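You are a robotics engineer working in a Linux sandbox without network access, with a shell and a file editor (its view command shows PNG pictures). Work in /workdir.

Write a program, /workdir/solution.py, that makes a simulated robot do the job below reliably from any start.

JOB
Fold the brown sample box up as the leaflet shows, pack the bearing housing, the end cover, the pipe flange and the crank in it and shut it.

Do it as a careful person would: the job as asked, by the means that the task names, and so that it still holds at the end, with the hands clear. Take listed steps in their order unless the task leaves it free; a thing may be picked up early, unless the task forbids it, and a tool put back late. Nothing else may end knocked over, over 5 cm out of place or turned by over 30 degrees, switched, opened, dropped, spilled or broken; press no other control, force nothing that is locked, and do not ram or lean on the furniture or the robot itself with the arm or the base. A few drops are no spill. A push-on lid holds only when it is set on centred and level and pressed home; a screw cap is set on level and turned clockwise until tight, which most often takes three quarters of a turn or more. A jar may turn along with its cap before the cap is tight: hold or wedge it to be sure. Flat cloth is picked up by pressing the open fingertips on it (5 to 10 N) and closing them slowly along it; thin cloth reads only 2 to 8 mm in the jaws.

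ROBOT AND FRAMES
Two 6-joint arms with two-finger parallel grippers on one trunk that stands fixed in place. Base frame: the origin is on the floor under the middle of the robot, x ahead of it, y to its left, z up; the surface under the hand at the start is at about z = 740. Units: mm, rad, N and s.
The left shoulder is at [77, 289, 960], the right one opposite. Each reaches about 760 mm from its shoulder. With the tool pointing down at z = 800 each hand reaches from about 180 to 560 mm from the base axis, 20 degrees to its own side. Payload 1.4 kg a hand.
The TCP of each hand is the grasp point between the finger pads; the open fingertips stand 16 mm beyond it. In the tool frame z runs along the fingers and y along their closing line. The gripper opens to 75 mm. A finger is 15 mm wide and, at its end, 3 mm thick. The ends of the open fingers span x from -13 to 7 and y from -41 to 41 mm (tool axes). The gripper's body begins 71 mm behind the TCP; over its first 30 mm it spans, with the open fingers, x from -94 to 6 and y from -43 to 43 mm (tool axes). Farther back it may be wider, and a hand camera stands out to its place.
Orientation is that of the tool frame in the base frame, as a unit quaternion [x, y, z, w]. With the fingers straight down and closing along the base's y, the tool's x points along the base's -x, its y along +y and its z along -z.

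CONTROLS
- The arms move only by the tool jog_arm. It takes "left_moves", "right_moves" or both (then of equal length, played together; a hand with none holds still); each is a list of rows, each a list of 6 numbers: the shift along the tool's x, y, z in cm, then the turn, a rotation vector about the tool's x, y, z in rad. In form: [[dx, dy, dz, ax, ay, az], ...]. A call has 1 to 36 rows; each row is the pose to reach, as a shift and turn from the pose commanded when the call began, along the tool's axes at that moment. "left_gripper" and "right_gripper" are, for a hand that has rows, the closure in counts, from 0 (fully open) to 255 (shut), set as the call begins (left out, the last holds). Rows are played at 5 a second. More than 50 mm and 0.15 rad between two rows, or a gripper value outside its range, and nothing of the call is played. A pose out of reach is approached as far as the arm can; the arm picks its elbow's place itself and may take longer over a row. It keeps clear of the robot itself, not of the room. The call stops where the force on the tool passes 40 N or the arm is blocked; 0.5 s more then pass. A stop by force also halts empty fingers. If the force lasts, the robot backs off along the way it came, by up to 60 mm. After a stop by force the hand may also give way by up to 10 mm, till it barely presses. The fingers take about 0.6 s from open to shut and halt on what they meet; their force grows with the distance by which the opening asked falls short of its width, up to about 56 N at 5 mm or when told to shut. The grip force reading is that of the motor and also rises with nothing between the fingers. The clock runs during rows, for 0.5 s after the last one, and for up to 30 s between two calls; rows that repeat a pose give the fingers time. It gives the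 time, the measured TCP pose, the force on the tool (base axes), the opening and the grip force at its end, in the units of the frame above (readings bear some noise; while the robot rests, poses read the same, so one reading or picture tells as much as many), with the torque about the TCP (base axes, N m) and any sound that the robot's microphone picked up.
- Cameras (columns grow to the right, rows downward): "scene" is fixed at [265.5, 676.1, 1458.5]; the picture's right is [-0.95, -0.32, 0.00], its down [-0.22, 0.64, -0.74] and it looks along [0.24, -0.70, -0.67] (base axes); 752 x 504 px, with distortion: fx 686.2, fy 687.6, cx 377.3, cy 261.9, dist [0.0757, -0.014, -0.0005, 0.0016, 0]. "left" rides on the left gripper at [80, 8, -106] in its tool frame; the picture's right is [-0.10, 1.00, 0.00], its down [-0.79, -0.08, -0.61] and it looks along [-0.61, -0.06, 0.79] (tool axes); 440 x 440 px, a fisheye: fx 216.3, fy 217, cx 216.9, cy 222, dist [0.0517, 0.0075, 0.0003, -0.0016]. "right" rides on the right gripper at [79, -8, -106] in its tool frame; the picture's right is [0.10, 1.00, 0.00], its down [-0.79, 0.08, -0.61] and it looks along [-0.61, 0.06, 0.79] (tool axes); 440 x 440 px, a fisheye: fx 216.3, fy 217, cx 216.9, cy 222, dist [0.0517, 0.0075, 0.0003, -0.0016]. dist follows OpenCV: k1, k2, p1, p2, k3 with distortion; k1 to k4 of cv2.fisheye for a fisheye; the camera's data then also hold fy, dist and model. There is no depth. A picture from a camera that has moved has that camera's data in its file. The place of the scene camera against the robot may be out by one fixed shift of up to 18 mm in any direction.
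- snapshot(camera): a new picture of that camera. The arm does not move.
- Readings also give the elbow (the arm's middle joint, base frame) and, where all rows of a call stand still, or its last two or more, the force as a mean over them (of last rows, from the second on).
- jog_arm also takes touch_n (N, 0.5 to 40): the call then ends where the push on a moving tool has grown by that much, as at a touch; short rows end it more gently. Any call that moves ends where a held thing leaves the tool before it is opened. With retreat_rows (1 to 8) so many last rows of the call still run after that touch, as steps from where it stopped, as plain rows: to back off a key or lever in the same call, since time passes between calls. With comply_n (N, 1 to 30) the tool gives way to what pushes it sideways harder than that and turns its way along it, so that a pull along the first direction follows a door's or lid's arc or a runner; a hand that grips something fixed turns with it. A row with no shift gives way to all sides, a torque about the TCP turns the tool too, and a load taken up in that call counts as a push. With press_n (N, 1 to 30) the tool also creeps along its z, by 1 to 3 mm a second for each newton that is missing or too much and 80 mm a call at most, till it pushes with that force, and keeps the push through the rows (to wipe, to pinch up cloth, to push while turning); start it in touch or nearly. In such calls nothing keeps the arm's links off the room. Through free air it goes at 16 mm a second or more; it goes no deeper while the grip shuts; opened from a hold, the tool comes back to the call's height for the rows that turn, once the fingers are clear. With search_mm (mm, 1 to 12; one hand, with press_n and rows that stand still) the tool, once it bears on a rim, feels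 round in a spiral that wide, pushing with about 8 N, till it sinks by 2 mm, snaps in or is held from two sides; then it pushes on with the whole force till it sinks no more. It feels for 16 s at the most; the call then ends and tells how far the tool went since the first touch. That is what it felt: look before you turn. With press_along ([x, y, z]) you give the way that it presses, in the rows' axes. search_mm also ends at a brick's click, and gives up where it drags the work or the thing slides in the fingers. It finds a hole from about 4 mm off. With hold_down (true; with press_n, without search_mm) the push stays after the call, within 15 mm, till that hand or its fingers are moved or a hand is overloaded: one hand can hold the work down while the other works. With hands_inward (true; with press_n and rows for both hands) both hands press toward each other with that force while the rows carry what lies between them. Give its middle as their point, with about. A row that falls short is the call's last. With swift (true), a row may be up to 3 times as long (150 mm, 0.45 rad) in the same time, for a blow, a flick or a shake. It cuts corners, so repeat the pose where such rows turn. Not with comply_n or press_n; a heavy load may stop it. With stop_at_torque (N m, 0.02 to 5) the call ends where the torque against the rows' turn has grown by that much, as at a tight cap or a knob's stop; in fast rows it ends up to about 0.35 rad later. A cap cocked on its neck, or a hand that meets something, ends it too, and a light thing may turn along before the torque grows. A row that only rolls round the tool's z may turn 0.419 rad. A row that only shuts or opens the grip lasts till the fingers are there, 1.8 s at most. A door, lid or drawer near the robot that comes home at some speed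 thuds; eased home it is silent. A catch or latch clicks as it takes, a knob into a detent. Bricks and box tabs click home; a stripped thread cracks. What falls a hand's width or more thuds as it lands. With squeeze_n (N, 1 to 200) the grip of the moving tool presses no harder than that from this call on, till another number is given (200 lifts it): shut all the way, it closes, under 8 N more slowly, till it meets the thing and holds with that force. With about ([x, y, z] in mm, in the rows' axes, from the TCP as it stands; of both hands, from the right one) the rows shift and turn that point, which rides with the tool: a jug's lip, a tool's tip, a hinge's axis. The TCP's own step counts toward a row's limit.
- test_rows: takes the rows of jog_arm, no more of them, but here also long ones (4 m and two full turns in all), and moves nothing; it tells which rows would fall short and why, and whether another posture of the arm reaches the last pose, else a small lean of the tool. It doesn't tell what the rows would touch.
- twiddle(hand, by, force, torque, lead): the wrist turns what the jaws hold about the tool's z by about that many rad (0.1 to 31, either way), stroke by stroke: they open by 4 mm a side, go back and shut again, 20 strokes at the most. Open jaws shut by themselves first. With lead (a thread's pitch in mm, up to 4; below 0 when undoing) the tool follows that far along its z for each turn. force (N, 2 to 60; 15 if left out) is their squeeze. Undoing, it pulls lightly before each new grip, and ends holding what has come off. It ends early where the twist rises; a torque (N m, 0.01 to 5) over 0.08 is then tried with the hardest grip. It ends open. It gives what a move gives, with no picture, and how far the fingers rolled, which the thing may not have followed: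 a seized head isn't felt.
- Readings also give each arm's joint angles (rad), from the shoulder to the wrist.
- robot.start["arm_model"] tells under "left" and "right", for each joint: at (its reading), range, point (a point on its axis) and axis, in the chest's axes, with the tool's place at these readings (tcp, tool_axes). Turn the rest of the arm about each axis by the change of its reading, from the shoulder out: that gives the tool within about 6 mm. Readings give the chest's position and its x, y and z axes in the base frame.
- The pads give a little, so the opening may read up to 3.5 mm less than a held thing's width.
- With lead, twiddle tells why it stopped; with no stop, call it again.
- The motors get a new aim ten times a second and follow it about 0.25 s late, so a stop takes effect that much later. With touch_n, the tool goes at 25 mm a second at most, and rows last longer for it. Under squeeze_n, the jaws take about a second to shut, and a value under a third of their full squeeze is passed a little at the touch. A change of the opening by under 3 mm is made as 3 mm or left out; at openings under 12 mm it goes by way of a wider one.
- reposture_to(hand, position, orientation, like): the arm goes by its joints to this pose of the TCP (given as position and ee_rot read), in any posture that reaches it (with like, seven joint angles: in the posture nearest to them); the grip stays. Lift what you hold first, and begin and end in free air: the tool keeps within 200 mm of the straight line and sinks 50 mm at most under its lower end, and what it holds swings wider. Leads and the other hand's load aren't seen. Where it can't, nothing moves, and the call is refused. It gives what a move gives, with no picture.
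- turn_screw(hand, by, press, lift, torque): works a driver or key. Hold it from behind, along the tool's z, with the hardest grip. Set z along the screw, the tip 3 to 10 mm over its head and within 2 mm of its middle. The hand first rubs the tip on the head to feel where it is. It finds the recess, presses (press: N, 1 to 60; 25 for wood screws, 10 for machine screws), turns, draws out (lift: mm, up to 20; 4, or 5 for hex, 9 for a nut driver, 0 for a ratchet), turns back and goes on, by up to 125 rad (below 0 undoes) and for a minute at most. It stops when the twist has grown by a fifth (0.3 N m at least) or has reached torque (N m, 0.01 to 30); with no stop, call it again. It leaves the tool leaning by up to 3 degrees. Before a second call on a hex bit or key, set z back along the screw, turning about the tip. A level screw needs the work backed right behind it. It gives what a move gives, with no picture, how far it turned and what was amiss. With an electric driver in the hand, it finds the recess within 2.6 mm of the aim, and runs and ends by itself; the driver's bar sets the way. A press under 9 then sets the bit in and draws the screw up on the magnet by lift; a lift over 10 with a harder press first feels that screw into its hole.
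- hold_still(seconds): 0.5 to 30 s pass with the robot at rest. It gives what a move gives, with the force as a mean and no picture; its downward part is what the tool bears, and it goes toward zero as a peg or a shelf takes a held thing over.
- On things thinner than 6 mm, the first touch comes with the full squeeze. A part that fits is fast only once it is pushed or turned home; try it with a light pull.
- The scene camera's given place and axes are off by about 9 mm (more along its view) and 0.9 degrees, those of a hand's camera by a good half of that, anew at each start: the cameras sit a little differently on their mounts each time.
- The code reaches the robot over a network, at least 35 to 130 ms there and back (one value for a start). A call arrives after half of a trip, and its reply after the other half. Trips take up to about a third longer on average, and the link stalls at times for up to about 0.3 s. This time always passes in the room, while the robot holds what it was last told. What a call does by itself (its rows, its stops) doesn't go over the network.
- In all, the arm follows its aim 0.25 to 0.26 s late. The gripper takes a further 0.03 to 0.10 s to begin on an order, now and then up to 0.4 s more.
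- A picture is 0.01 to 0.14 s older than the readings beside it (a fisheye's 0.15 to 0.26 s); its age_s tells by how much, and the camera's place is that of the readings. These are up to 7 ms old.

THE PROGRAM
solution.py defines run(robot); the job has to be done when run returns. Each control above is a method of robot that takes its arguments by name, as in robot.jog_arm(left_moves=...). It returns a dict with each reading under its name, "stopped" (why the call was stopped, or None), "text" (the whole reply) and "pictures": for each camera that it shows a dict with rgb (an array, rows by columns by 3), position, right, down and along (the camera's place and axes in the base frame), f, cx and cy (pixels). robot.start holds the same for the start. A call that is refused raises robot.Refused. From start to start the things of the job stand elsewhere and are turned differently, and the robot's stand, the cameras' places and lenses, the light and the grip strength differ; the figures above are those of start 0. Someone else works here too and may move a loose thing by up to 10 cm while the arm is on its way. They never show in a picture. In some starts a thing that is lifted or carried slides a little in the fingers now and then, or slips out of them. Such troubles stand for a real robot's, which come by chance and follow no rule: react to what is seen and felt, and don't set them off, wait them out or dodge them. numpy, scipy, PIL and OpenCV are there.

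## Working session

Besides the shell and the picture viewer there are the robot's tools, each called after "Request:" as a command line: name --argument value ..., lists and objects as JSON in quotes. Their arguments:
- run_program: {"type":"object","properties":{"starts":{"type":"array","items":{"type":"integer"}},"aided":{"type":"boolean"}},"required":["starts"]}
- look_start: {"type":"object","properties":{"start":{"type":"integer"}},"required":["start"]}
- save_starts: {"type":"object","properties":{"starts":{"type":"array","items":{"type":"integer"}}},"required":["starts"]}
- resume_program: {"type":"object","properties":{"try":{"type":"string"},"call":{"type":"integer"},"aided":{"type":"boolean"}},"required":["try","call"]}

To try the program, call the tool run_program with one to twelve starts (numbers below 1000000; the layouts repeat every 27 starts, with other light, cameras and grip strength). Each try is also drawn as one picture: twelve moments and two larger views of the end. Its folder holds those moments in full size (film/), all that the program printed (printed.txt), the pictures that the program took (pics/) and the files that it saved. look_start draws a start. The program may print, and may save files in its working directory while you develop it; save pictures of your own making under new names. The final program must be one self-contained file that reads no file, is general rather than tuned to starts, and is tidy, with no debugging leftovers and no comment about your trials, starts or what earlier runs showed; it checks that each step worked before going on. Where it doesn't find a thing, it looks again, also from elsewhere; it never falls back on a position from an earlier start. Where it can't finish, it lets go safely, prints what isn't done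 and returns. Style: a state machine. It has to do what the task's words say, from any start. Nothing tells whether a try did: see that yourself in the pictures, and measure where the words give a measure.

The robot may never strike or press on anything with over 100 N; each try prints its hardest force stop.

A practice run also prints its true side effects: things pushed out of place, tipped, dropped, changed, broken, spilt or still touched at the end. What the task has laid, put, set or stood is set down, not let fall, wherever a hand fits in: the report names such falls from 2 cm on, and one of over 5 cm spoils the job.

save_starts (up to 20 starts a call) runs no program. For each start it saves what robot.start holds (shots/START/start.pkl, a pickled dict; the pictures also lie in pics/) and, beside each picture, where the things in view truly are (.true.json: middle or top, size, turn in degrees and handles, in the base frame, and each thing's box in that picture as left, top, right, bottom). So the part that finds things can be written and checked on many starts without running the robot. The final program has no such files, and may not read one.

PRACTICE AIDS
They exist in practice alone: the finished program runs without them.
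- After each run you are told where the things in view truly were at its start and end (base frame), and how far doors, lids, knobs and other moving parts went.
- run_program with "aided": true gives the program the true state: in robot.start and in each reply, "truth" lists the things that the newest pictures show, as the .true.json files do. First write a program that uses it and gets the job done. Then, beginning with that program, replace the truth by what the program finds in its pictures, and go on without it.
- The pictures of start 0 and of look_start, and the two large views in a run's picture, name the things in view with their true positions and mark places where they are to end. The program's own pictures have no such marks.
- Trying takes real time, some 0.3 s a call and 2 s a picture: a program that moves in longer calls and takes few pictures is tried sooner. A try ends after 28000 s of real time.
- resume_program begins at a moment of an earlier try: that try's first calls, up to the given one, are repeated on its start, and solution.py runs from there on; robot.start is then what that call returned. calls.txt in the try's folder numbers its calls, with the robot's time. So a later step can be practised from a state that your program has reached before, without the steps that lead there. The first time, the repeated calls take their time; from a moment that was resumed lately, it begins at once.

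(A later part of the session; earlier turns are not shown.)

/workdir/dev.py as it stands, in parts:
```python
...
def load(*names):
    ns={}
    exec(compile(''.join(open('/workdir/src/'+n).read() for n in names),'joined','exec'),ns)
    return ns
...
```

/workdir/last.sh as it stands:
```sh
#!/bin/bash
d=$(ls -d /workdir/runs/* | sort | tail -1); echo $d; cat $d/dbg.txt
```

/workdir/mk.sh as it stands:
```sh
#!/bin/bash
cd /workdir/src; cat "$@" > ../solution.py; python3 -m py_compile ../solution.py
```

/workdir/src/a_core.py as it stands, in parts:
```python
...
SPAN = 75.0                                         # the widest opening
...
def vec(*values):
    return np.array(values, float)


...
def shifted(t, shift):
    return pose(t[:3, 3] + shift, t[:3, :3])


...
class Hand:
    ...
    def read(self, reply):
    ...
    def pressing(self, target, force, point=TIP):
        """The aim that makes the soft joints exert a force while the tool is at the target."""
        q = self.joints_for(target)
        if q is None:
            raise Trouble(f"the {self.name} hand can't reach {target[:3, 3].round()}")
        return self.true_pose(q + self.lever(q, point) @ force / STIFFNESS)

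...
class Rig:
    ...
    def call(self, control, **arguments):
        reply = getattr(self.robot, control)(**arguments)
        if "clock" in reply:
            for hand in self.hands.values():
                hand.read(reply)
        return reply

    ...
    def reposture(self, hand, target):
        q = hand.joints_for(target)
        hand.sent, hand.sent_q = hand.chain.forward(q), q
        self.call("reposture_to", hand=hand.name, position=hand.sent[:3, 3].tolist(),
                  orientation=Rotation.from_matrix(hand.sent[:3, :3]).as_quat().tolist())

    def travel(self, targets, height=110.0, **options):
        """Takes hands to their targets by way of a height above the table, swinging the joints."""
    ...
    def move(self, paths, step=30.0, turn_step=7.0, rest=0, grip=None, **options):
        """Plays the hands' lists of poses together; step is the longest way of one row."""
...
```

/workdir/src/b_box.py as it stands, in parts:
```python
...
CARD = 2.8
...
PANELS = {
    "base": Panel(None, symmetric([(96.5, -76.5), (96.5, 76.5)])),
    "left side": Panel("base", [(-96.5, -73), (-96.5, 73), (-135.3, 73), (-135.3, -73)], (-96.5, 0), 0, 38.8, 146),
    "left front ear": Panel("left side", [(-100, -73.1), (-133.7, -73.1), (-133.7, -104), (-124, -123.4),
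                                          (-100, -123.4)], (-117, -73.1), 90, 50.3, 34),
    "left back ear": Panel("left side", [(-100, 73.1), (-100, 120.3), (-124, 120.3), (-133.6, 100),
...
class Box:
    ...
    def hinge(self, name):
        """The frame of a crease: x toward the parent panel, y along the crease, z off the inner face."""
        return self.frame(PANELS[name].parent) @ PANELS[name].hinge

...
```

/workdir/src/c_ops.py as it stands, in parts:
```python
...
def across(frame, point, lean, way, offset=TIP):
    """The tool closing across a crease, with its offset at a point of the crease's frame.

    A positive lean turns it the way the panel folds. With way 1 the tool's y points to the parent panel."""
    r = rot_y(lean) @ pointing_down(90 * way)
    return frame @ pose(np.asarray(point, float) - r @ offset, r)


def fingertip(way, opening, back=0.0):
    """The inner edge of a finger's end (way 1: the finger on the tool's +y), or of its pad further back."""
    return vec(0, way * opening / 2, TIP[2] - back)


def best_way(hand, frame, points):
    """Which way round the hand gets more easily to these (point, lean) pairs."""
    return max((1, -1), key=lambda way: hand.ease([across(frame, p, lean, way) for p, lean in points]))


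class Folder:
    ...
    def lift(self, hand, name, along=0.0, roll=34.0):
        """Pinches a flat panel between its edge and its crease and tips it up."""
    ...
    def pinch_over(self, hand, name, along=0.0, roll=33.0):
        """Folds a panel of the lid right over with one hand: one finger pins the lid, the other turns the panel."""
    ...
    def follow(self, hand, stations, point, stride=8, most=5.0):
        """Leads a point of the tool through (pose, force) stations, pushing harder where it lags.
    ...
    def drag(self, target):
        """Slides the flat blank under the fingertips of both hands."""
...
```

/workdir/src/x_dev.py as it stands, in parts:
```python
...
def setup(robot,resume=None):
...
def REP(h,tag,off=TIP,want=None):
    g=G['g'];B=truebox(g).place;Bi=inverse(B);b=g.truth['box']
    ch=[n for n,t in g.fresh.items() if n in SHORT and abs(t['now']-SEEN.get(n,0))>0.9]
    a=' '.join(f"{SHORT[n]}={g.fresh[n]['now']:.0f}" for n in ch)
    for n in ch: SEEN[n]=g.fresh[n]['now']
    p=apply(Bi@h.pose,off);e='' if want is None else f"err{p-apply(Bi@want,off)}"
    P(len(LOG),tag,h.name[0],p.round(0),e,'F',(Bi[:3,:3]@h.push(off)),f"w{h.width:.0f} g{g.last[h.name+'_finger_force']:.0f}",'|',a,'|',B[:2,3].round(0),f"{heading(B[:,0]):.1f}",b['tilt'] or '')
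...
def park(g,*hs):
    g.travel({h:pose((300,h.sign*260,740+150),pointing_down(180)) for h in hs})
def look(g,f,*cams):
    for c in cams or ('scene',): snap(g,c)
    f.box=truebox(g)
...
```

```bash
cd /workdir && cat src/c_ops.py src/x_dev.py src/e1.py
```

```text
# ---------------------------------------------------------------- folding

def across(frame, point, lean, way, offset=TIP):
    """The tool closing across a crease, with its offset at a point of the crease's frame.

    A positive lean turns it the way the panel folds. With way 1 the tool's y points to the parent panel."""
    r = rot_y(lean) @ pointing_down(90 * way)
    return frame @ pose(np.asarray(point, float) - r @ offset, r)


def fingertip(way, opening, back=0.0):
    """The inner edge of a finger's end (way 1: the finger on the tool's +y), or of its pad further back."""
    return vec(0, way * opening / 2, TIP[2] - back)


def best_way(hand, frame, points):
    """Which way round the hand gets more easily to these (point, lean) pairs."""
    return max((1, -1), key=lambda way: hand.ease([across(frame, p, lean, way) for p, lean in points]))


class Folder:
    def __init__(self, rig, box):
        self.rig, self.box = rig, box

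    def hold(self, hand, point, toward, force=22.0):
        """Pins the card to the table with the shut fingers, their flat side toward the other hand's work."""
        frame = pose(point, rot_z(heading(toward)))
        target = across(frame, (0, 0, 0), -8, best_way(hand, frame, [((0, 0, 0), -8)]))
        self.rig.travel({hand: shifted(target, (0, 0, 20))}, grip={hand: 0})
        self.rig.move({hand: [target, hand.pressing(target, vec(0, 0, -force))]}, step=14)

    def lift(self, hand, name, along=0.0, roll=34.0):
        """Pinches a flat panel between its edge and its crease and tips it up."""
        rig, frame = self.rig, self.box.hinge(name)
        width = PANELS[name].width * cosd(self.box.angles[name])
        heel = vec(4, along, CARD / 2)
        way = best_way(hand, frame, [(heel, 0), (heel, roll)])
        level = -np.degrees(CARD / (width + 4)) - 1

        def at(lean, opening, force, rise=0.0):
            finger = fingertip(way, opening)
            return hand.pressing(across(frame, heel + (0, 0, rise), lean, way, finger), vec(0, 0, -force), finger)

        wide = width + 11
        rig.travel({hand: at(level, wide, 0, 25)}, grip={hand: wide}, squeeze_n=200)
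        rig.move({hand: [at(level, wide, 0, 5), at(level, wide, 3), at(level, wide, 10)]}, step=12)
        rig.move({hand: at(level, wide - 6, 10)}, grip={hand: wide - 22}, rest=3, squeeze_n=6)
        width = hand.width
        rig.move({hand: at(level, width, 19)}, step=12)
        rig.move({hand: hand.aim}, grip={hand: width - 9}, squeeze_n=16)
        rig.move({hand: at(roll, width - 4, 19)}, step=45, turn_step=6)
        rig.call("hold_still", seconds=2)
        REP(hand, 'rolled')
        rig.move({hand: at(roll, width - 4, 4)}, step=20, grip={hand: width})
        rig.move({hand: [at(roll - 8, width + 10, 3), at(roll / 2, width + 16, 0, 8), at(0, wide, 0, 40)]},
                 grip={hand: width + 16}, squeeze_n=200)
        REP(hand, 'lifted')

    def pinch_over(self, hand, name, along=0.0, roll=33.0):
        """Folds a panel of the lid right over with one hand: one finger pins the lid, the other turns the panel."""
        rig, frame = self.rig, self.box.hinge(name)
        width = PANELS[name].width
        heel = vec(68 - width, along, CARD / 2)
        way = best_way(hand, frame, [(heel, 0), (heel, roll)])

        def at(lean, opening, force, rise=0.0):
            finger = fingertip(way, opening)
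            return hand.pressing(across(frame, heel + (0, 0, rise), lean, way, finger), vec(0, 0, -force), finger)

        def reach(angle):
            """How far the edge is from the heel, along the closing line at the full roll."""
            return (heel[0] + width * cosd(angle)) * cosd(roll) + width * sind(angle) * sind(roll)

        level = -3.0
        rig.travel({hand: at(level, SPAN, 0, 25)}, grip={hand: SPAN}, squeeze_n=200)
        rig.move({hand: [at(level, SPAN, 0, 5), at(level, SPAN, 3), at(level, SPAN, 9)]}, step=12)
        rig.move({hand: at(level, 68, 9)}, grip={hand: 55}, rest=3, squeeze_n=6)
        REP(hand, 'touch')
        rig.move({hand: at(level, hand.width, 16)}, step=12)
        rig.move({hand: at(12, 66, 16)}, grip={hand: 45}, squeeze_n=10, step=12, turn_step=4)
        REP(hand, 'r12')
        rig.move({hand: [at(22, 62, 16), at(roll, 54, 16)]}, step=12, turn_step=4, rest=5)
        REP(hand, 'rolled')
        rig.move({hand: [at(roll - 8, 72, 12), at(4, 72, 12)]}, grip={hand: 72}, step=15)
        REP(hand, 'back')
        rig.move({hand: at(6, 62, 14)}, grip={hand: 45}, rest=2, squeeze_n=8)
        REP(hand, 'touch')
        rig.move({hand: [at(15, 58, 16), at(25, 50, 16)]}, grip={hand: 30}, squeeze_n=12, step=12, turn_step=4)
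        REP(hand, 'r25')
        rig.move({hand: [at(roll, 34, 16)]}, step=12, turn_step=4)
        REP(hand, 'r33')
        for w in (22,16,12):
            rig.move({hand: at(roll, w, 16)}, grip={hand: w}, squeeze_n=20, step=8, rest=1)
            REP(hand, f'w{w}')
        rig.call("hold_still", seconds=4)
        REP(hand, 'peak')
        rig.move({hand: at(roll, 50, 8)}, grip={hand: 50}, squeeze_n=200, step=10)
        REP(hand, 'open')
        rig.move({hand: [at(10, 60, 2), at(0, 60, 0, 50)]}, grip={hand: 60})
        REP(hand, 'done')

    def follow(self, hand, stations, point, stride=8, most=5.0):
        """Leads a point of the tool through (pose, force) stations, pushing harder where it lags.

        Returns the index of the station that it got to."""
        track = np.array([apply(target, point) for target, _ in stations])
        forward = unit(np.gradient(track, axis=0))
        last = len(stations) - 1
        done, extra, tries = 0, 0.0, 0
        for _ in range(2 * last // stride + 3):
            goal = min(done + stride, last)
            path = []
            for i in np.linspace(done, goal, 4)[1:].round().astype(int):
                friction = np.clip(3 * forward[i], -1, 1) * (0.6, 0.6, 1.5)
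                path.append(hand.pressing(stations[i][0], stations[i][1] + friction + extra * forward[i], point))
            self.rig.move({hand: path}, step=12)
            done = int(np.argmin(np.linalg.norm(track - apply(hand.pose, point), axis=1)))
            if VERBOSE: REP(hand, f'follow {done}/{goal}/{last} extra {extra:.1f}', point, stations[goal][0])
            lag = (track[goal] - apply(hand.pose, point)) @ forward[goal]
            extra = float(np.clip(extra + 0.2 * lag, -2, most))
            tries += goal == last
            if done >= last - 1 or tries == 4:
                break
        return done

    def sweep(self, hand, name, stages, along=0.0, lean=(-30.0, -30.0), opening=24.0, crush=None):
        """Gets a finger behind a panel that stands off the table and pushes it through these stages."""
        rig, box = self.rig, self.box
        chain = list(stages[-1])
        frame = box.hinge(chain[0])
        local, axes = inverse(frame), frame[:3, :3]
        width = PANELS[name].width
        begin = np.array([box.angles[k] for k in chain])
        keys = np.array([begin] + [v for v in ([s[k] for k in chain] for s in stages) if sum(v) > begin.sum()])
        slopes = keys.sum(1)
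        edge = apply(local @ box.leaf(name), (-width, along, -CARD / 2))
        depth = float(np.clip((edge[2] + CARD / 2 - 0.5) / cosd(lean[0]), 2, 9))
        last = apply(local @ box.bent(stages[-1]).leaf(name), (-width, along, 0))
        way = best_way(hand, frame, [(edge, lean[0]), (last, lean[1])])
        finger = fingertip(-way, opening)

        def contact(angles):
            """The tool's pose and the force that it takes."""
            bent, slope = box.bent(dict(zip(chain, angles))), sum(angles)
            tilt = np.interp(slope, (100, max(slopes[-1], 101)), lean)
            on_edge = slope < 90 + tilt
            point = apply(local @ bent.leaf(name), (-width + (0 if on_edge else depth), along, -CARD / 2))
            arms = np.array([point - (local @ bent.hinge(k))[:3, 3] for k in chain])
            moments = [crease_moment(a) * PANELS[k].length for k, a in zip(chain, angles)]
            push = np.linalg.lstsq(np.c_[arms[:, 2], -arms[:, 0]], moments, rcond=0.1)[0]
            force = vec(push[0], 0, push[1]) + np.interp(slope, (25, 60), (4, 0)) * vec(cosd(slope), 0, -sind(slope))
            return across(frame, point, tilt, way, fingertip(-way, opening, depth * on_edge)), axes @ force

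        states = [[np.interp(s, slopes, k) for k in keys.T] for s in np.arange(slopes[0], slopes[-1] + 1.5, 3)]
        stations = [contact(angles) for angles in states]
        first = stations[0][0]
        outside = shifted(first, -10 * axes[:, 0])
        rig.travel({hand: shifted(outside, (0, 0, 25))}, grip={hand: opening})
        rig.move({hand: [hand.pressing(outside, vec(0, 0, -1.5), finger),
                         hand.pressing(first, axes @ vec(4 * (slopes[0] < 45), 0, -0.5), finger)]}, step=10)
        peak = np.array(states[self.follow(hand, stations, finger)])
        if crush:
            for force in np.arange(17, 33, 3):
                rig.move({hand: hand.pressing(hand.pose, axes @ vec(0.35, 0, -0.94) * force, finger)}, step=6)
                REP(hand, f'crush {force}', finger)
                x, _, z = apply(local @ hand.pose, finger)
                if heading((-x, z)) % 360 > crush and force > 22:
                    break
            peak = vec(crush)
        rig.call("hold_still", seconds=4)
        REP(hand, f'peak {peak}', finger)
        path = []
        for s in np.linspace(0.2, 1, 5):
            target, force = contact(peak + s * (springback(peak) - 6 - peak))
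            path.append(hand.pressing(target, force * (1 - s), finger))
        if crush:
            inner = fingertip(way, opening)
            path += [across(frame, (6, along, 27), -10, way, inner),
                     hand.pressing(across(frame, (-9, along, 26), -15, way, inner), axes @ vec(-2.2, 0, 0), inner)]
            rig.move({hand: path}, step=12, rest=2)
            REP(hand, 'eased out', inner)
            path = [across(frame, (5, along, 28), -10, way, inner)]
            rig.move({hand: path + [shifted(path[-1], (0, 0, 35))]}, step=15)
        else:
            rig.move({hand: path + [shifted(path[-1], axes @ vec(-12, 0, 35))]}, step=15)
        REP(hand, 'swept')

    def tuck_ear(self, hand, name, peak=140.0):
        """Sweeps an ear of a raised side in with the shut, upright fingers."""
        box = self.box
        angles = np.arange(box.angles[name] - 18, peak + 2, 5)
        leaves = [box.bent({name: a}).leaf(name) for a in angles]
        top = np.sign(leaves[0][2, 1])
        final = heading(leaves[-1][:, 2])

        def path(facing):
            r = pointing_down(facing)
            stations = []
            for leaf, angle in zip(leaves, angles):
                normal = unit(leaf[:3, 2] * (1, 1, 0))
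                seen = r.T @ normal
                bulk = max(7 * seen[0], -14 * seen[0]) + 6 * abs(seen[1])
                point = apply(leaf, (-32, 16 * top, -CARD / 2)) - bulk * normal - (0, 0, 15)
                stations.append((pose(point - r @ TIP, r), normal * crease_moment(angle - box.angles[name])))
            return stations

        stations = max((path(final + turned) for turned in (0, 90, -90)),
                       key=lambda p: min(0.3, hand.ease([t for t, _ in p[::-7]])))
        self.rig.travel({hand: shifted(stations[0][0], (0, 0, 35))}, grip={hand: 0}, height=70)
        self.rig.move({hand: stations[0][0]}, step=12)
        done = self.follow(hand, stations, TIP, stride=10, most=3)
        self.rig.call("hold_still", seconds=4)
        REP(hand, 'ear', TIP, stations[-1][0])
        back = [t for t, _ in stations[max(done - 15, 0):done:3]][::-1]
        self.rig.move({hand: back + [shifted(back[-1], (0, 0, 35))]}, step=15)
        REP(hand, 'ear done')

    def roll_in(self, hand, along=0.0):
        """Turns the curled inner wall down behind the front wall and squeezes its tabs home."""
        rig, box = self.rig, self.box
        frame = box.hinge("front wall")
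        local, axes = inverse(frame), frame[:3, :3]
        chain = ("front wall", "wall top", "inner wall")
        begin = np.array([box.angles[k] for k in chain])
        keys = np.array([begin - (8, 0, 0), (91, begin[1] + 6, begin[2] + 6), (91, 97, max(40, begin[2] + 8))])
        slopes = keys.sum(1)
        opening, lean = 46.0, -5.0
        way = best_way(hand, frame, [((-10, along, 60), lean), ((10, along, 10), lean)])
        finger = fingertip(way, opening + 2)
        stations = []
        for slope in np.arange(slopes[0], slopes[-1], 3):
            angles = [np.interp(slope, slopes, k) for k in keys.T]
            leaf = local @ box.bent(dict(zip(chain, angles))).leaf("inner wall")
            target = across(frame, apply(leaf, (-27, along, -CARD / 2)), lean, way, finger)
            stations.append((target, axes @ vec(np.interp(slope, (slopes[0], slopes[1], 185, 225), (1, 3.5, 2.5, 0)), 0,
                                                np.interp(slope, (120, 170, 220), (0, -4, -6)))))
        rig.travel({hand: shifted(stations[0][0], axes @ vec(-8, 0, 14))}, grip={hand: opening})
        self.follow(hand, stations, finger)
        REP(hand, 'on top', finger)
        for w,z,fz in ((34,16,4),(25,10,6),(25,4,8),(25,5,3),(0,5,1)):
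            shut = across(frame, (-1.4+max(w,10)/2, along, z), lean*w/40, way)
            rig.move({hand: hand.pressing(shut, axes @ vec(0.5, 0, -fz))}, step=8, grip={hand: w}, squeeze_n=200)
            REP(hand, f'shut {w}')
        rig.call("hold_still", seconds=2)
        REP(hand, 'held')
        rig.move({hand: shut}, step=8)
        rig.move({hand: shut}, grip={hand: 30}, squeeze_n=200, rest=1)
        REP(hand, 'let go')
        rig.move({hand: shifted(shut, (0, 0, 60))})
        REP(hand, 'up')

    def drag(self, target):
        """Slides the flat blank under the fingertips of both hands."""
        rig, box = self.rig, self.box
        places = [blend(box.place, target, s) for s in np.linspace(0, 1, 9)]
        paths = {}
        for hand in rig.hands.values():
            spot = apply(inverse(box.place), box.point(0, 0, CARD) + (0, 85 * hand.sign, 0))
            r = pointing_down(180)
            tips = [pose(apply(p, spot) - r @ TIP, r) for p in places]
            pull = 2.2 * unit(tips[-1][:3, 3] - tips[0][:3, 3])
            paths[hand] = ([tips[0], hand.pressing(tips[0], vec(0, 0, -6))]
                           + [hand.pressing(t, pull + (0, 0, -6)) for t in tips]
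                           + [hand.pressing(tips[-1], vec(0, 0, -6)), tips[-1], shifted(tips[-1], (0, 0, 30))])
        rig.travel({h: shifted(p[0], (0, 0, 20)) for h, p in paths.items()}, grip=dict.fromkeys(paths, 0))
        rig.move(paths, step=12)
        REP(hand, 'dragged')

    def carry(self, target, walls, pivot):
        """Takes the box by a standing wall and slides it to another place, turning it about a pivot."""
        rig, box = self.rig, self.box
        middle = pose((*pivot, 0))
        places = [blend(box.place @ middle, target @ middle, s) @ inverse(middle) for s in np.linspace(0, 1, 13)]
        options = []
        for hand, name, along, way in itertools.product(rig.hands.values(), walls, (0, -30, 30), (1, -1)):
            grasp = inverse(box.place) @ across(box.leaf(name), (-24, along, 0), -90, way)
            path = list(itertools.takewhile(lambda t: hand.ease([t, t @ pose((0, 0, -35))]) > 0.1,
                                            (p @ grasp for p in places)))
            options.append((hand, path))
        hand, path = max(options, key=lambda option: len(option[1]))
        P('carry', hand.name, len(path))
        above = [t @ pose((0, 0, -30)) for t in (path[0], path[-1])]
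        rig.travel({hand: above[0]}, grip={hand: 30})
        rig.move({hand: path[0]}, step=12)
        rig.move({hand: path[0]}, grip={hand: 0}, squeeze_n=20, rest=3)
        rig.move({hand: path}, step=20)
        REP(hand, 'carried')
        rig.move({hand: path[-1]}, grip={hand: 26}, squeeze_n=200)
        rig.move({hand: above[1]}, step=15)
        REP(hand, 'released')

import pickle, traceback
np.set_printoptions(precision=1,suppress=True,linewidth=220)
LOG=[];OUT=open('dbg.txt','w');G={}
def P(*a): print(*a,file=OUT);OUT.flush()
_call=Rig.call
def tname(n): return n.replace('brown sample box','').replace('lid wing','wing').replace('lid flap','flap').strip() or 'box'
def call(self,control,**k):
    r=_call(self,control,**k)
    self.truth=getattr(self,'truth',{})
    if 'truth' in r: self.fresh={tname(t['name']):t for t in r['truth']};self.truth.update(self.fresh)
    self.last=r if 'clock' in r else getattr(self,'last',None)
    for key,v in r.items():
        if ('sound' in key or 'heard' in key or 'microphone' in key) and v: P('   SOUND',key,v)
    LOG.append(dict(name=control,args=k,r={a:b for a,b in r.items() if a!='pictures'},q={h.name:h.q.copy() for h in self.hands.values()},sent={h.name:h.sent_q.copy() for h in self.hands.values()},travel={h.name:h.travel.copy() for h in self.hands.values()}))
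    return r
Rig.call=call
CAL={'left': {'off': [-0.06, 0.82, -0.21, 2.56, 1.34, -5.16], 'mount': [-5.66, -4.02, 12.42, -0.48, 0.07, 0.21], 'base': [11.23, -5.07, 2.65]}, 'right': {'off': [-0.39, -0.01, 0.4, -2.62, -0.45, 2.18], 'mount': [-1.41, 1.44, 3.64, -0.18, -0.31, 0.05], 'base': [-8.04, -2.2, 0.85]}}
SHORT={'left side':'LS','right side':'RS','left front ear':'LF','right front ear':'RF','left back ear':'LB','right back ear':'RB','front wall':'F','wall top':'T','inner wall':'I','back wall':'B','lid':'L','left wing':'LW','right wing':'RW','flap':'FL'}
def setup(robot,resume=None):
    g=Rig(robot);g.truth={};G['g']=g
    if resume:
        import glob
        LOG.extend(pickle.load(open(glob.glob(f'/workdir/runs/{resume[0]:03d}_*/log.pkl')[0],'rb'))[:resume[1]])
        for l in LOG:
            if 'truth' in l['r']: g.fresh={tname(t['name']):t for t in l['r']['truth']};g.truth.update(g.fresh)
            if 'clock' in l['r']: g.last=l['r']
            for h in g.hands.values(): h.closure=l['args'].get(h.name+'_gripper',h.closure)
    for h in g.hands.values():
        h.offsets=np.radians(CAL[h.name]['off']);h.shift=np.array(CAL[h.name]['base'])
        if resume: h.sent_q=LOG[-1]['sent'][h.name];h.sent=h.chain.forward(h.sent_q)
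        else: g.reposture(h,shifted(h.pose,(0,0,1)))
    return g
def snap(g,c='scene'): return g.call('snapshot',camera=c)
def truebox(g):
    b=g.truth['box'];A=[(0,0)];Bp=[b['centre'][:2]]
    for n,p in PANELS.items():
        if n in g.fresh and p.parent=='base': A.append(p.hinge[:2,3]);Bp.append(g.fresh[n]['pivot'][:2])
    A,Bp=np.array(A,float),np.array(Bp,float);yaw=b['yaw']
    if len(A)>2:
        a,c=A-A.mean(0),Bp-Bp.mean(0);yaw=np.degrees(np.arctan2((a[:,0]*c[:,1]-a[:,1]*c[:,0]).sum(),(a*c).sum()))
    r=rot_z(yaw);o=Bp.mean(0)-r[:2,:2]@A.mean(0)
    return Box(pose((*o,740),r),{n:g.truth[n]['now'] for n in SHORT if n in g.truth})
SEEN={}
def REP(h,tag,off=TIP,want=None):
    g=G['g'];B=truebox(g).place;Bi=inverse(B);b=g.truth['box']
    ch=[n for n,t in g.fresh.items() if n in SHORT and abs(t['now']-SEEN.get(n,0))>0.9]
    a=' '.join(f"{SHORT[n]}={g.fresh[n]['now']:.0f}" for n in ch)
    for n in ch: SEEN[n]=g.fresh[n]['now']
    p=apply(Bi@h.pose,off);e='' if want is None else f"err{p-apply(Bi@want,off)}"
    P(len(LOG),tag,h.name[0],p.round(0),e,'F',(Bi[:3,:3]@h.push(off)),f"w{h.width:.0f} g{g.last[h.name+'_finger_force']:.0f}",'|',a,'|',B[:2,3].round(0),f"{heading(B[:,0]):.1f}",b['tilt'] or '')
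def run(robot):
    try: experiment(robot)
    except Exception: P(traceback.format_exc())
    pickle.dump(LOG,open('log.pkl','wb'))
def park(g,*hs):
    g.travel({h:pose((300,h.sign*260,740+150),pointing_down(180)) for h in hs})
def look(g,f,*cams):
    for c in cams or ('scene',): snap(g,c)
    f.box=truebox(g)
VERBOSE=False
VERBOSE=True
def experiment(robot):
    g=setup(robot,(30,171));L,R=g.left,g.right
    g.reposture(L,shifted(L.pose,(0,0,40)));f=Folder(g,None);park(g,L,R);look(g,f,'scene','left')
    for n,al in (('right wing',0),('flap',-20),('left wing',-25)):
        f.pinch_over(L,n,al);park(g,L);look(g,f,'scene','left')
```

```bash
cd /workdir && ./last.sh | head -60; cat lg.py dev.py st0.py; ls runs | tail -5; ls runs/032_start3 runs/032_start3/film
```

```text
/workdir/runs/032_start3
178 touch l [ 92. 197.  -0.]  F [ 0.7 -0.1 -8.1] w62 g5 | RW=1 RB=79 RS=90 T=82 LB=88 F=89 | [404. -48.] -2.2 
180 r12 l [ 84. 196.   4.]  F [  1.1   0.3 -13.3] w44 g0 | RW=0 | [404. -48.] -2.5 
181 rolled l [ 78. 197.  12.]  F [ -2.3  -0.2 -10.1] w44 g0 |  | [404. -48.] -2.5 
182 back l [ 98. 196.   4.]  F [ -0.   -0.1 -10.3] w72 g0 |  | [404. -48.] -2.2 
183 touch l [ 90. 196.   4.]  F [  0.6   0.  -11.9] w55 g0 |  | [405. -48.] -2.5 
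184 r25 l [ 76. 196.   8.]  F [ -1.8   0.  -10.6] w32 g0 |  | [407. -48.] -2.7 
185 r33 l [ 72. 196.   8.]  F [-3.6 -0.3 -9.9] w32 g0 |  | [404. -49.] -2.6 
186 w22 l [ 68. 196.   5.]  F [-4.2 -0.5 -9.7] w22 g0 |  | [404. -49.] -2.6 
187 w16 l [ 67. 195.   4.]  F [ -4.   -0.4 -10.8] w17 g0 |  | [403. -49.] -2.6 
188 w12 l [ 64. 195.   2.]  F [ -4.3  -0.3 -10.5] w12 g0 |  | [403. -49.] -2.6 
189 peak l [ 64. 195.   2.]  F [ -4.3  -0.3 -10.5] w12 g0 |  | [403. -49.] -2.6 
190 open l [ 83. 196.  16.]  F [ 1.1  0.5 -8.1] w50 g0 |  | [396. -49.] -1.8 
191 done l [ 96. 196.  54.]  F [-0.2  0.2 -0.9] w60 g0 | I=97 | [395. -49.] -1.8 
197 touch l [-18. 260.   0.]  F [-0.   0.8 -9.2] w61 g6 |  | [396. -48.] -1.9 
199 r12 l [-19. 254.   6.]  F [ -0.1   1.9 -13.1] w48 g0 |  | [396. -47.] -1.9 
200 rolled l [-19. 247.  13.]  F [  0.1  -0.3 -12.3] w44 g0 |  | [396. -46.] -1.9 
201 back l [-18. 266.   6.]  F [ -0.2   0.2 -12.1] w72 g0 |  | [396. -46.] -1.9 
202 touch l [-21. 258.   4.]  F [ -0.3   0.6 -12.3] w55 g0 |  | [396. -44.] -2.2 
203 r25 l [-20. 243.   8.]  F [ -0.2  -0.1 -12.1] w31 g0 |  | [396. -42.] -2.2 
204 r33 l [-21. 241.   9.]  F [ -0.4  -1.8 -12.5] w30 g0 |  | [396. -42.] -2.2 
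205 w22 l [-21. 237.   7.]  F [ -0.2  -2.4 -12.7] w21 g0 |  | [396. -42.] -2.2 
206 w16 l [-21. 235.   5.]  F [  0.   -2.7 -12.5] w16 g0 |  | [396. -42.] -2.2 
207 w12 l [-21. 233.   4.]  F [ -0.1  -2.7 -12.8] w11 g0 |  | [396. -42.] -2.2 
208 peak l [-21. 233.   4.]  F [ -0.1  -2.7 -12.8] w11 g0 |  | [396. -42.] -2.2 
209 open l [-19. 250.  17.]  F [-0.5 -1.7 -7.5] w49 g0 |  | [395. -45.] -1.9 
210 done l [-20. 249.  51.]  F [0.1 0.  0.9] w60 g0 |  | [395. -47.] -2.2 
216 touch l [-91. 171.   1.]  F [-0.6  0.3 -9.9] w64 g5 | LS=90 | [394. -47.] -2.0 
218 r12 l [-84. 172.   6.]  F [ -2.   -0.2 -13.8] w47 g0 |  | [393. -47.] -1.9 
219 rolled l [-78. 173.  14.]  F [ -0.5  -0.3 -13.9] w43 g0 |  | [393. -47.] -1.9 
220 back l [-97. 172.   6.]  F [ -0.5   0.6 -13.3] w72 g0 |  | [393. -47.] -1.9 
221 touch l [-90. 172.   5.]  F [ -1.    0.4 -13.7] w55 g0 |  | [391. -47.] -1.9 
222 r25 l [-76. 172.   8.]  F [ -0.5   0.  -13.1] w32 g0 |  | [389. -48.] -2.0 
223 r33 l [-74. 173.  10.]  F [  0.7   0.1 -13.4] w32 g0 |  | [389. -48.] -2.0 
224 w22 l [-69. 173.   8.]  F [  1.2   0.2 -14. ] w22 g0 |  | [389. -48.] -1.8 
225 w16 l [-67. 173.   6.]  F [  1.4   0.2 -14.2] w17 g0 |  | [389. -48.] -1.8 
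226 w12 l [-65. 173.   5.]  F [  1.5   0.2 -13.8] w12 g0 |  | [389. -48.] -1.5 
227 peak l [-64. 173.   5.]  F [  1.5   0.2 -14.2] w12 g0 |  | [389. -48.] -1.5 
228 open l [-80. 173.  18.]  F [ 1.5  0.6 -7.4] w49 g0 |  | [389. -48.] -1.5 
229 done l [-79. 173.  51.]  F [-0.1 -0.   1.5] w60 g0 |  | [390. -47.] -2.1 
from dev import *
def show(run,a,b,hand):
    ns=load('a_core.py','b_box.py','c_ops.py'); 
    L=pickle.load(open(rundir(run)+'/log.pkl','rb'))
    import re
    src=open('src/x_dev.py').read(); CAL=eval(re.search(r"CAL=(.*)",src)[1])
    st=start(3); h=ns['Hand'](hand,st); h.offsets=np.radians(CAL[hand]['off']);h.shift=np.array(CAL[hand]['base'])
    for i in range(a,min(b,len(L))):
        l=L[i]; h.q=l['q'][hand];h.sent_q=l['sent'][hand]
        print(i+1,l['name'],'tip',ns['apply'](h.pose,ns['TIP']).round(1),'aim',ns['apply'](h.aim,ns['TIP']).round(1),'F',h.push().round(1),l['r'].get(hand+'_gripper_width'),l['r'].get('stopped'))
if __name__=='__main__': show(int(sys.argv[1]),int(sys.argv[2]),int(sys.argv[3]),sys.argv[4])
import sys,glob,pickle,json,os
sys.path.insert(0,'/workdir')
import numpy as np,cv2
np.set_printoptions(precision=2,suppress=True,linewidth=220)
def load(*names):
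    ns={}
    exec(compile(''.join(open('/workdir/src/'+n).read() for n in names),'joined','exec'),ns)
    return ns
def loadpic(f):
    p=json.load(open(f.replace('.png','.json')));p['rgb']=cv2.imread(f)[...,::-1].copy();return p
def start(i): return pickle.load(open(f'/workdir/shots/{i}/start.pkl','rb'))
def rundir(n): return glob.glob(f'/workdir/runs/{n:03d}_*')[0]
from dev import *
ns=load('a_core.py','b_box.py','c_ops.py');globals().update({k:v for k,v in ns.items() if not k.startswith('__')})
st=start(3);H={n:Hand(n,st) for n in SIDES}
def op_ease(h,box,name,lean=-18):
    fr=box.hinge(name);w=PANELS[name].width
    best=[]
    for kind in ('lift','sweep'):
        e=-1
        for way in (1,-1):
            try:
                if kind=='lift':
                    f=fingertip(way,w)
                    ps=[h.pressing(across(fr,(4,0,1.4),l,way,f),vec(0,0,-19),f) for l in (-5,34)]+[across(fr,(4,0,40),0,way,f)]
                else:
                    f=fingertip(-way,45)
                    ps=[across(fr,(-w-10,0,25),lean,way,f),across(fr,(-w-10,0,0),lean,way,f),h.pressing(across(fr,(0,0,w-8),lean,way,f),fr[:3,0]*6,f),h.pressing(across(fr,(w-8,0,8),lean,way,f),vec(0,0,-10),f)]
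                e=max(e,h.ease(ps))
            except Trouble: pass
        best.append(e)
    return min(best)
if __name__=='__main__':
  for yaw in (-20,0,20,40,60,90):
    print('yaw',yaw,'(rows: lid y; cols: lid x; cell = LW/RW/flap best ease*100, hand)')
    for Y in (220,150,80,0):
        row=[]
        for X in (300,340,380,420):
            r=rot_z(yaw);box=Box(pose(vec(X,Y,740)-r@vec(0,187,0),r))
            c=[]
            for n in ('left wing','right wing','flap'):
                e={k:op_ease(h,box,n) for k,h in H.items()};k=max(e,key=e.get);c.append(f'{100*e[k]:4.0f}{k[0]}')
            row.append(''.join(c))
        print(f'{Y:5d}',' | '.join(row))
028_start3
029_start3
030_start3
031_start3
032_start3
runs/032_start3:
calls.txt
dbg.txt
film
film.png
log.pkl
pics
printed.txt
solution.py

runs/032_start3/film:
00_296s.png
01_296s.png
02_300s.png
03_300s.png
04_317s.png
05_333s.png
06_352s.png
07_362s.png
08_382s.png
09_382s.png
10_396s.png
11_396s.png
```

```bash
cd /workdir && python3 - <<'E'
import json,glob
t=json.load(open(glob.glob('shots/3/pics/*scene*.true.json')[0]))
print(json.dumps(t,indent=0)[:5000].replace('\n',' '))
E
ls start0 start0/pics
```

```text
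{ "time_s": 0.0, "things": [ { "name": "brown sample box", "centre": [ 411.0, -25.0, 741.0 ], "size": [ 193.0, 153.0, 3.0 ], "yaw": -83.0, "tilt": 0, "foot_top_z": [ 740.0, 743.0 ], "box": [ 361, 251, 453, 324 ] }, { "name": "bearing housing", "centre": [ 277.0, 190.0, 751.0 ], "size": [ 48.0, 48.0, 23.0 ], "yaw": -87.0, "tilt": 0, "foot_top_z": [ 740.0, 763.0 ], "box": [ 441, 364, 471, 392 ] }, { "name": "brown sample box inside", "top": [ 413.0, -25.0, 743.0 ], "size": [ 166.0, 116.0 ], "yaw": -83.0 }, { "name": "end cover", "centre": [ 433.0, 278.0, 751.0 ], "size": [ 45.0, 45.0, 22.0 ], "yaw": 3.0, "tilt": 0, "foot_top_z": [ 740.0, 762.0 ], "box": [ 330, 383, 363, 413 ] }, { "name": "pipe flange", "centre": [ 459.0, -294.0, 752.0 ], "size": [ 65.0, 43.0, 24.0 ], "yaw": -11.0, "tilt": 0, "foot_top_z": [ 740.0, 764.0 ], "box": [ 406, 196, 433, 213 ] }, { "name": "crank", "centre": [ 296.0, -242.0, 751.0 ], "size": [ 63.0, 30.0, 23.0 ], "yaw": 163.0, "tilt": 0, "foot_top_z": [ 740.0, 763.0 ], "box": [ 484, 219, 504, 239 ] }, { "name": "brown sample box right front ear", "centre": [ 330.0, -153.0, 741.0 ], "handles": [ [ 311.0, -151.0, 741.0 ] ], "moves": "turns", "axis": [ -0.13, 0.99, 0.0 ], "pivot": [ 354.0, -150.0, 741.0 ], "now": 0.0, "shut_open": [ 90.0, 0.0 ], "box": [ 452, 247, 478, 260 ] }, { "name": "brown sample box wall top", "centre": [ 293.0, -40.0, 741.0 ], "moves": "turns", "axis": [ -0.13, 0.99, 0.0 ], "pivot": [ 297.0, -40.0, 741.0 ], "now": 0.0, "shut_open": [ 90.0, 0.0 ], "box": [ 467, 261, 476, 325 ] }, { "name": "brown sample box inner wall", "centre": [ 271.0, -43.0, 741.0 ], "handles": [ [ 260.0, -45.0, 741.0 ] ], "moves": "turns", "axis": [ -0.13, 0.99, 0.0 ], "pivot": [ 290.0, -41.0, 741.0 ], "now": 0.0, "shut_open": [ 90.0, 0.0 ], "box": [ 470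, 261, 497, 326 ] }, { "name": "brown sample box front wall", "centre": [ 316.0, -38.0, 741.0 ], "moves": "turns", "axis": [ -0.13, 0.99, 0.0 ], "pivot": [ 335.0, -35.0, 741.0 ], "now": -0.0, "shut_open": [ 90.0, 0.0 ], "box": [ 445, 258, 474, 326 ] }, { "name": "brown sample box right side", "centre": [ 426.0, -140.0, 741.0 ], "moves": "turns", "axis": [ -0.99, -0.13, 0.0 ], "pivot": [ 424.0, -121.0, 741.0 ], "now": 0.0, "shut_open": [ 90.0, 0.0 ], "box": [ 380, 240, 454, 258 ] }, { "name": "brown sample box left front ear", "centre": [ 299.0, 77.0, 741.0 ], "handles": [ [ 282.0, 67.0, 741.0 ] ], "moves": "turns", "axis": [ -0.13, 0.99, 0.0 ], "pivot": [ 323.0, 81.0, 741.0 ], "now": 0.0, "shut_open": [ 90.0, 0.0 ], "box": [ 442, 324, 471, 340 ] }, { "name": "brown sample box left side", "centre": [ 396.0, 90.0, 741.0 ], "moves": "turns", "axis": [ 0.99, 0.13, 0.0 ], "pivot": [ 399.0, 71.0, 741.0 ], "now": 0.0, "shut_open": [ 90.0, 0.0 ], "box": [ 358, 314, 443, 339 ] }, { "name": "brown sample box right back ear", "centre": [ 521.0, -127.0, 741.0 ], "handles": [ [ 536.0, -121.0, 741.0 ] ], "moves": "turns", "axis": [ 0.13, -0.99, 0.0 ], "pivot": [ 499.0, -131.0, 741.0 ], "now": 0.0, "shut_open": [ 90.0, 0.0 ], "box": [ 358, 240, 382, 251 ] }, { "name": "brown sample box back wall", "centre": [ 507.0, -12.0, 741.0 ], "moves": "turns", "axis": [ 0.13, -0.99, 0.0 ], "pivot": [ 487.0, -15.0, 741.0 ], "now": -0.0, "shut_open": [ 90.0, 0.0 ], "box": [ 339, 250, 378, 315 ] }, { "name": "brown sample box left back ear", "centre": [ 491.0, 102.0, 741.0 ], "handles": [ [ 508.0, 96.0, 741.0 ] ], "moves": "turns", "axis": [ 0.13, -0.99, 0.0 ], "pivot": [ 469.0, 100.0, 741.0 ], "now": 0.0, "shut_open": [ 90.0, 0.0 ], "box": [ 335, 312, 362, 329 ] } ] }
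start0:
pics

start0/pics:
000_left.json
000_left.png
000_right.json
000_right.png
000_scene.json
000_scene.png
```

```bash
cd /workdir && python3 - <<'E'
s=open('src/c_ops.py').read()
a=s.index("    def pinch_over(");b=s.index("    def follow(")
s=s[:a]+'''    def pinch_over(self, hand, name, along=0.0, roll=25.0):
        """Folds a lifted panel of the lid right over: one finger pins the lid, the other turns the panel."""
        rig, frame = self.rig, self.box.hinge(name)
        width = PANELS[name].width
        heel = vec(67 - width, along, CARD / 2)
        way = best_way(hand, frame, [(heel, 0), (heel, roll)])

        def at(lean, opening, force, rise=0.0, share=0.0):
            finger = fingertip(way, opening)
            target = across(frame, heel + (0, 0, rise), lean, way, finger)
            return hand.pressing(target, vec(0, 0, -force), fingertip(way, opening * (1 - 2 * share)))

        rig.travel({hand: at(0, SPAN, 0, 25)}, grip={hand: SPAN}, squeeze_n=200)
        rig.move({hand: [at(0, SPAN, 0, 5), at(0, SPAN, 3), at(0, SPAN, 12)]}, step=12)
        rig.move({hand: at(0, 66, 16)}, grip={hand: 55}, rest=3, squeeze_n=7)
        REP(hand, 'touch')
        rig.move({hand: [at(10, 62, 18), at(20, 55, 18)]}, grip={hand: 45}, squeeze_n=10, step=12, turn_step=4)
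        REP(hand, 'r20')
        rig.move({hand: [at(roll, 38, 18)]}, grip={hand: 36}, step=8, turn_step=4)
        REP(hand, 'rolled')
        for w in (28,22,16):
            rig.move({hand: at(roll, w, 18, share=0.3)}, grip={hand: w}, squeeze_n=20, step=8, rest=1)
            REP(hand, f'w{w}')
        rig.call("hold_still", seconds=4)
        REP(hand, 'peak')
        rig.move({hand: at(roll, 50, 8)}, grip={hand: 50}, squeeze_n=200, step=10)
        REP(hand, 'open')
        rig.move({hand: [at(10, 60, 2), at(0, 60, 0, 50)]}, grip={hand: 60})
        REP(hand, 'done')

'''+s[b:]
old=s[s.index("        for w,z,fz in ((34,16,4)"):s.index("    def drag(")]
new='''        for w,z,fz in ((34,16,4),(25,10,6),(25,4,8),(25,5,3),(0,5,1)):
            shut = across(frame, (-1.4+max(w,10)/2, along, z), lean*w/40, way)
            rig.move({hand: hand.pressing(shut, axes @ vec(0.5, 0, -fz))}, step=8, grip={hand: w}, squeeze_n=200)
            REP(hand, f'shut {w}')
        rig.move({hand: hand.pressing(shut, vec(0, 0, -22))}, step=8, squeeze_n=14, rest=2)
        REP(hand, 'pressed')
        rig.move({hand: shut}, step=12)
        rig.move({hand: shut}, grip={hand: 60}, squeeze_n=200, rest=1)
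        REP(hand, 'let go')
        rig.move({hand: shifted(shut, (0, 0, 60))})
        REP(hand, 'up')

'''
s=s.replace(old,new)
open('src/c_ops.py','w').write(s)
E
cat > src/e1.py <<'E'
VERBOSE=True
def experiment(robot):
    g=setup(robot,(30,171));L,R=g.left,g.right
    g.reposture(L,shifted(L.pose,(0,0,40)));f=Folder(g,None);park(g,L,R);look(g,f,'scene','left')
    for n,al in (('flap',-20),('left wing',-25),('right wing',0)):
        f.lift(L,n,al);look(g,f)
        f.pinch_over(L,n,al);park(g,L);look(g,f,'scene','left')
E
./mk.sh a_core.py b_box.py c_ops.py x_dev.py e1.py; sed -n 160,172p runs/030_start3/calls.txt | cut -c1-250
```

```text
160 284.8 s jog_arm
161 286.0 s jog_arm
162 287.2 s jog_arm
163 288.2 s jog_arm
164 289.3 s jog_arm
165 290.4 s jog_arm
166 291.9 s jog_arm
167 293.6 s jog_arm
168 295.0 s jog_arm
169 296.2 s jog_arm
170 296.3 s snapshot
171 296.5 s snapshot
```

Request:
resume_program --try "030_start3" --call 171 --aided true

```text
start 3: the program ran to its end; ended at 386 s after 52 calls; force stops 0; side effects: none; picture: runs/033_start3/film.png
truly, at the start (base frame, mm): brown sample box middle [411.0, -25.0, 741.0], turned -83.0 degrees; bearing housing middle [277.0, 190.0, 751.0], turned -87.0 degrees; brown sample box inside top [413.0, -25.0, 743.0], turned -83.0 degrees; end cover middle [433.0, 278.0, 751.0], turned 3.0 degrees; pipe flange middle [459.0, -294.0, 752.0], turned -11.0 degrees; crank middle [296.0, -242.0, 751.0], turned 163.0 degrees; brown sample box right front ear middle [330.0, -153.0, 741.0], turned to 0.0 degrees (shut 90.0, open 0.0); brown sample box wall top middle [293.0, -40.0, 741.0], turned to 0.0 degrees (shut 90.0, open 0.0); brown sample box inner wall middle [271.0,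 -43.0, 741.0], turned to 0.0 degrees (shut 90.0, open 0.0); brown sample box front wall middle [316.0, -38.0, 741.0], turned to -0.0 degrees (shut 90.0, open 0.0); brown sample box right side middle [426.0, -140.0, 741.0], turned to 0.0 degrees (shut 90.0, open 0.0); brown sample box left front ear middle [299.0, 77.0, 741.0], turned to 0.0 degrees (shut 90.0, open 0.0); brown sample box left side middle [396.0, 90.0, 741.0], turned to 0.0 degrees (shut 90.0, open 0.0); brown sample box right back ear middle [521.0, -127.0, 741.0], turned to 0.0 degrees (shut 90.0, open 0.0); brown sample box back wall middle [507.0, -12.0, 741.0], turned to -0.0 degrees (shut 90.0, open 0.0); brown sample box left back ear middle [491.0, 102.0, 741.0], turned to 0.0 degrees (shut 90.0, open 0.0)
truly, at the end (base frame, mm): brown sample box middle [417.0, -54.0, 742.0], turned -5.0 degrees; bearing housing middle [261.0, 188.0, 751.0], turned -98.0 degrees; brown sample box inside top [417.0, -52.0, 743.0], turned -5.0 degrees; end cover middle [433.0, 278.0, 751.0], turned 3.0 degrees; pipe flange middle [459.0, -294.0, 752.0], turned -11.0 degrees; crank middle [296.0, -242.0, 751.0], turned 163.0 degrees; brown sample box left lid wing middle [330.0, 145.0, 748.0], turned to 25.8 degrees (shut 90.0, open 0.0); brown sample box wall top middle [410.0, -127.0, 781.0], turned to 81.9 degrees (shut 90.0, open 0.0); brown sample box lid flap middle [442.0, 219.0, 743.0], turned to 5.4 degrees (shut 90.0, open 0.0); brown sample box front wall middle [409.0, -130.0, 761.0], turned to 89.3 degrees (shut 90.0, open 0.0); brown sample box inner wall middle [410.0, -123.0, 762.0], turned to 96.9 degrees (shut 90.0, open 0.0); brown sample box lid middle [434.0, 133.0, 742.0], turned to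 0.0 degrees (shut 90.0, open 0.0); brown sample box left side middle [321.0, -45.0, 761.0], turned to 90.4 degrees (shut 90.0, open 0.0); brown sample box left back ear middle [350.0, 27.0, 761.0], turned to 88.3 degrees (shut 90.0, open 0.0); brown sample box back wall middle [426.0, 42.0, 742.0], turned to -0.0 degrees (shut 90.0, open 0.0); brown sample box right lid wing middle [541.0, 125.0, 742.0], turned to 0.6 degrees (shut 90.0, open 0.0)
truly, parts that move: brown sample box right front ear turns from 90 (shut) to 0 (open) degrees: 0 at the start, 0 to 0 on the way, 0 at the end; brown sample box wall top turns from 90 (shut) to 0 (open) degrees: 0 at the start, 0 to 81.9 on the way, 81.9 at the end; brown sample box inner wall turns from 90 (shut) to 0 (open) degrees: 0 at the start, 0 to 97 on the way, 96.9 at the end; brown sample box front wall turns from 90 (shut) to 0 (open) degrees: -0 at the start, -0 to 89.3 on the way, 89.3 at the end; brown sample box right side turns from 90 (shut) to 0 (open) degrees: 0 at the start, 0 to 90 on the way, 90 at the end; brown sample box left front ear turns from 90 (shut) to 0 (open) degrees: 0 at the start, 0 to 89.5 on the way, 89.5 at the end; brown sample box left side turns from 90 (shut) to 0 (open) degrees: 0 at the start, 0 to 90.4 on the way, 90.4 at the end; brown sample box right back ear turns from 90 (shut) to 0 (open) degrees: 0 at the start, 0 to 79.2 on the way, 79.1 at the end
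```

```bash
cd /workdir && ./last.sh
```

```text
/workdir/runs/033_start3
182 rolled l [-22. 267.   5.]  F [ -0.1  -0.9 -15.7] w20 g0 | FL=4 LB=88 T=82 RB=79 F=89 I=97 | [404. -46.] -2.2 
184 lifted l [-21. 280.  41.]  F [0.1 0.  1.3] w46 g0 |  | [403. -52.] -2.2 
188 touch l [-19. 258.   1.]  F [ -0.1   2.1 -14.9] w64 g7 |  | [403. -51.] -2.2 
189 r20 l [-19. 249.   9.]  F [ -0.    1.6 -15. ] w49 g0 | FL=5 | [403. -50.] -2.2 
190 rolled l [-19. 240.   7.]  F [  0.2   0.4 -15.2] w35 g0 |  | [403. -48.] -2.2 
191 w28 l [-21. 236.   5.]  F [  0.1  -0.5 -15.5] w26 g0 |  | [403. -48.] -2.6 
192 w22 l [-21. 233.   5.]  F [  0.1  -0.7 -15.7] w21 g0 |  | [404. -47.] -2.6 
193 w16 l [-21. 231.   3.]  F [  0.1  -0.8 -15.4] w17 g0 |  | [404. -47.] -2.6 
194 peak l [-21. 231.   3.]  F [  0.   -0.9 -15.4] w17 g0 |  | [404. -47.] -2.6 
195 open l [-20. 248.  13.]  F [-0.3 -0.8 -7.5] w49 g0 |  | [404. -47.] -2.6 
196 done l [-18. 250.  51.]  F [-0.1  0.1  0.9] w60 g0 |  | [403. -48.] -2.2 
206 rolled l [-104.  173.    9.]  F [  0.2  -0.2 -17.6] w28 g13 | LW=40 LS=90 | [402. -48.] -2.3 
208 lifted l [-111.  172.   42.]  F [ 0.1 -0.1  1.3] w44 g0 | LW=18 | [403. -49.] -2.9 
212 touch l [-91. 169.   1.]  F [ -1.9   0.4 -15.7] w62 g9 |  | [401. -49.] -2.9 
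213 r20 l [-86. 170.  11.]  F [ -1.3   0.2 -16.8] w52 g6 | LW=59 | [401. -49.] -2.9 
214 rolled l [-95. 171.  10.]  F [  0.2   0.5 -16.3] w39 g4 | LW=52 | [408. -52.] -3.8 
215 w28 l [-103.  171.    8.]  F [  1.4   0.7 -16.1] w30 g3 | LW=41 | [413. -54.] -5.1 
216 w22 l [-104.  172.    8.]  F [  1.6   0.7 -16.4] w27 g20 |  | [414. -55.] -5.2 
217 w16 l [-104.  171.    8.]  F [  1.8   0.8 -16.7] w27 g20 |  | [414. -55.] -5.2 
218 peak l [-103.  171.    8.]  F [  1.8   0.9 -16.8] w27 g20 |  | [414. -55.] -5.2 
219 open l [-114.  171.   15.]  F [ 1.6  1.1 -7.4] w50 g0 | LW=26 | [415. -55.] -5.0 
220 done l [-107.  172.   52.]  F [ 0.1 -0.1  0.6] w60 g0 |  | [417. -54.] -5.4 
Traceback (most recent call last):
  File "solution.py", line 750, in run
    try: experiment(robot)
         ~~~~~~~~~~^^^^^^^
  File "solution.py", line 764, in experiment
    f.lift(L,n,al);look(g,f)
    ~~~~~~^^^^^^^^
  File "solution.py", line 465, in lift
    rig.travel({hand: at(level, wide, 0, 25)}, grip={hand: wide}, squeeze_n=200)
                      ~~^^^^^^^^^^^^^^^^^^^^
  File "solution.py", line 462, in at
    return hand.pressing(across(frame, heel + (0, 0, rise), lean, way, finger), vec(0, 0, -force), finger)
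           ~~~~~~~~~~~~~^^^^^^^^^^^^^^^^^^^^^^^^^^^^^^^^^^^^^^^^^^^^^^^^^^^^^^^^^^^^^^^^^^^^^^^^^^^^^^^^^^
  File "solution.py", line 254, in pressing
    raise Trouble(f"the {self.name} hand can't reach {target[:3, 3].round()}")
<run_path>.Trouble: the left hand can't reach [546. 132. 782.]
```

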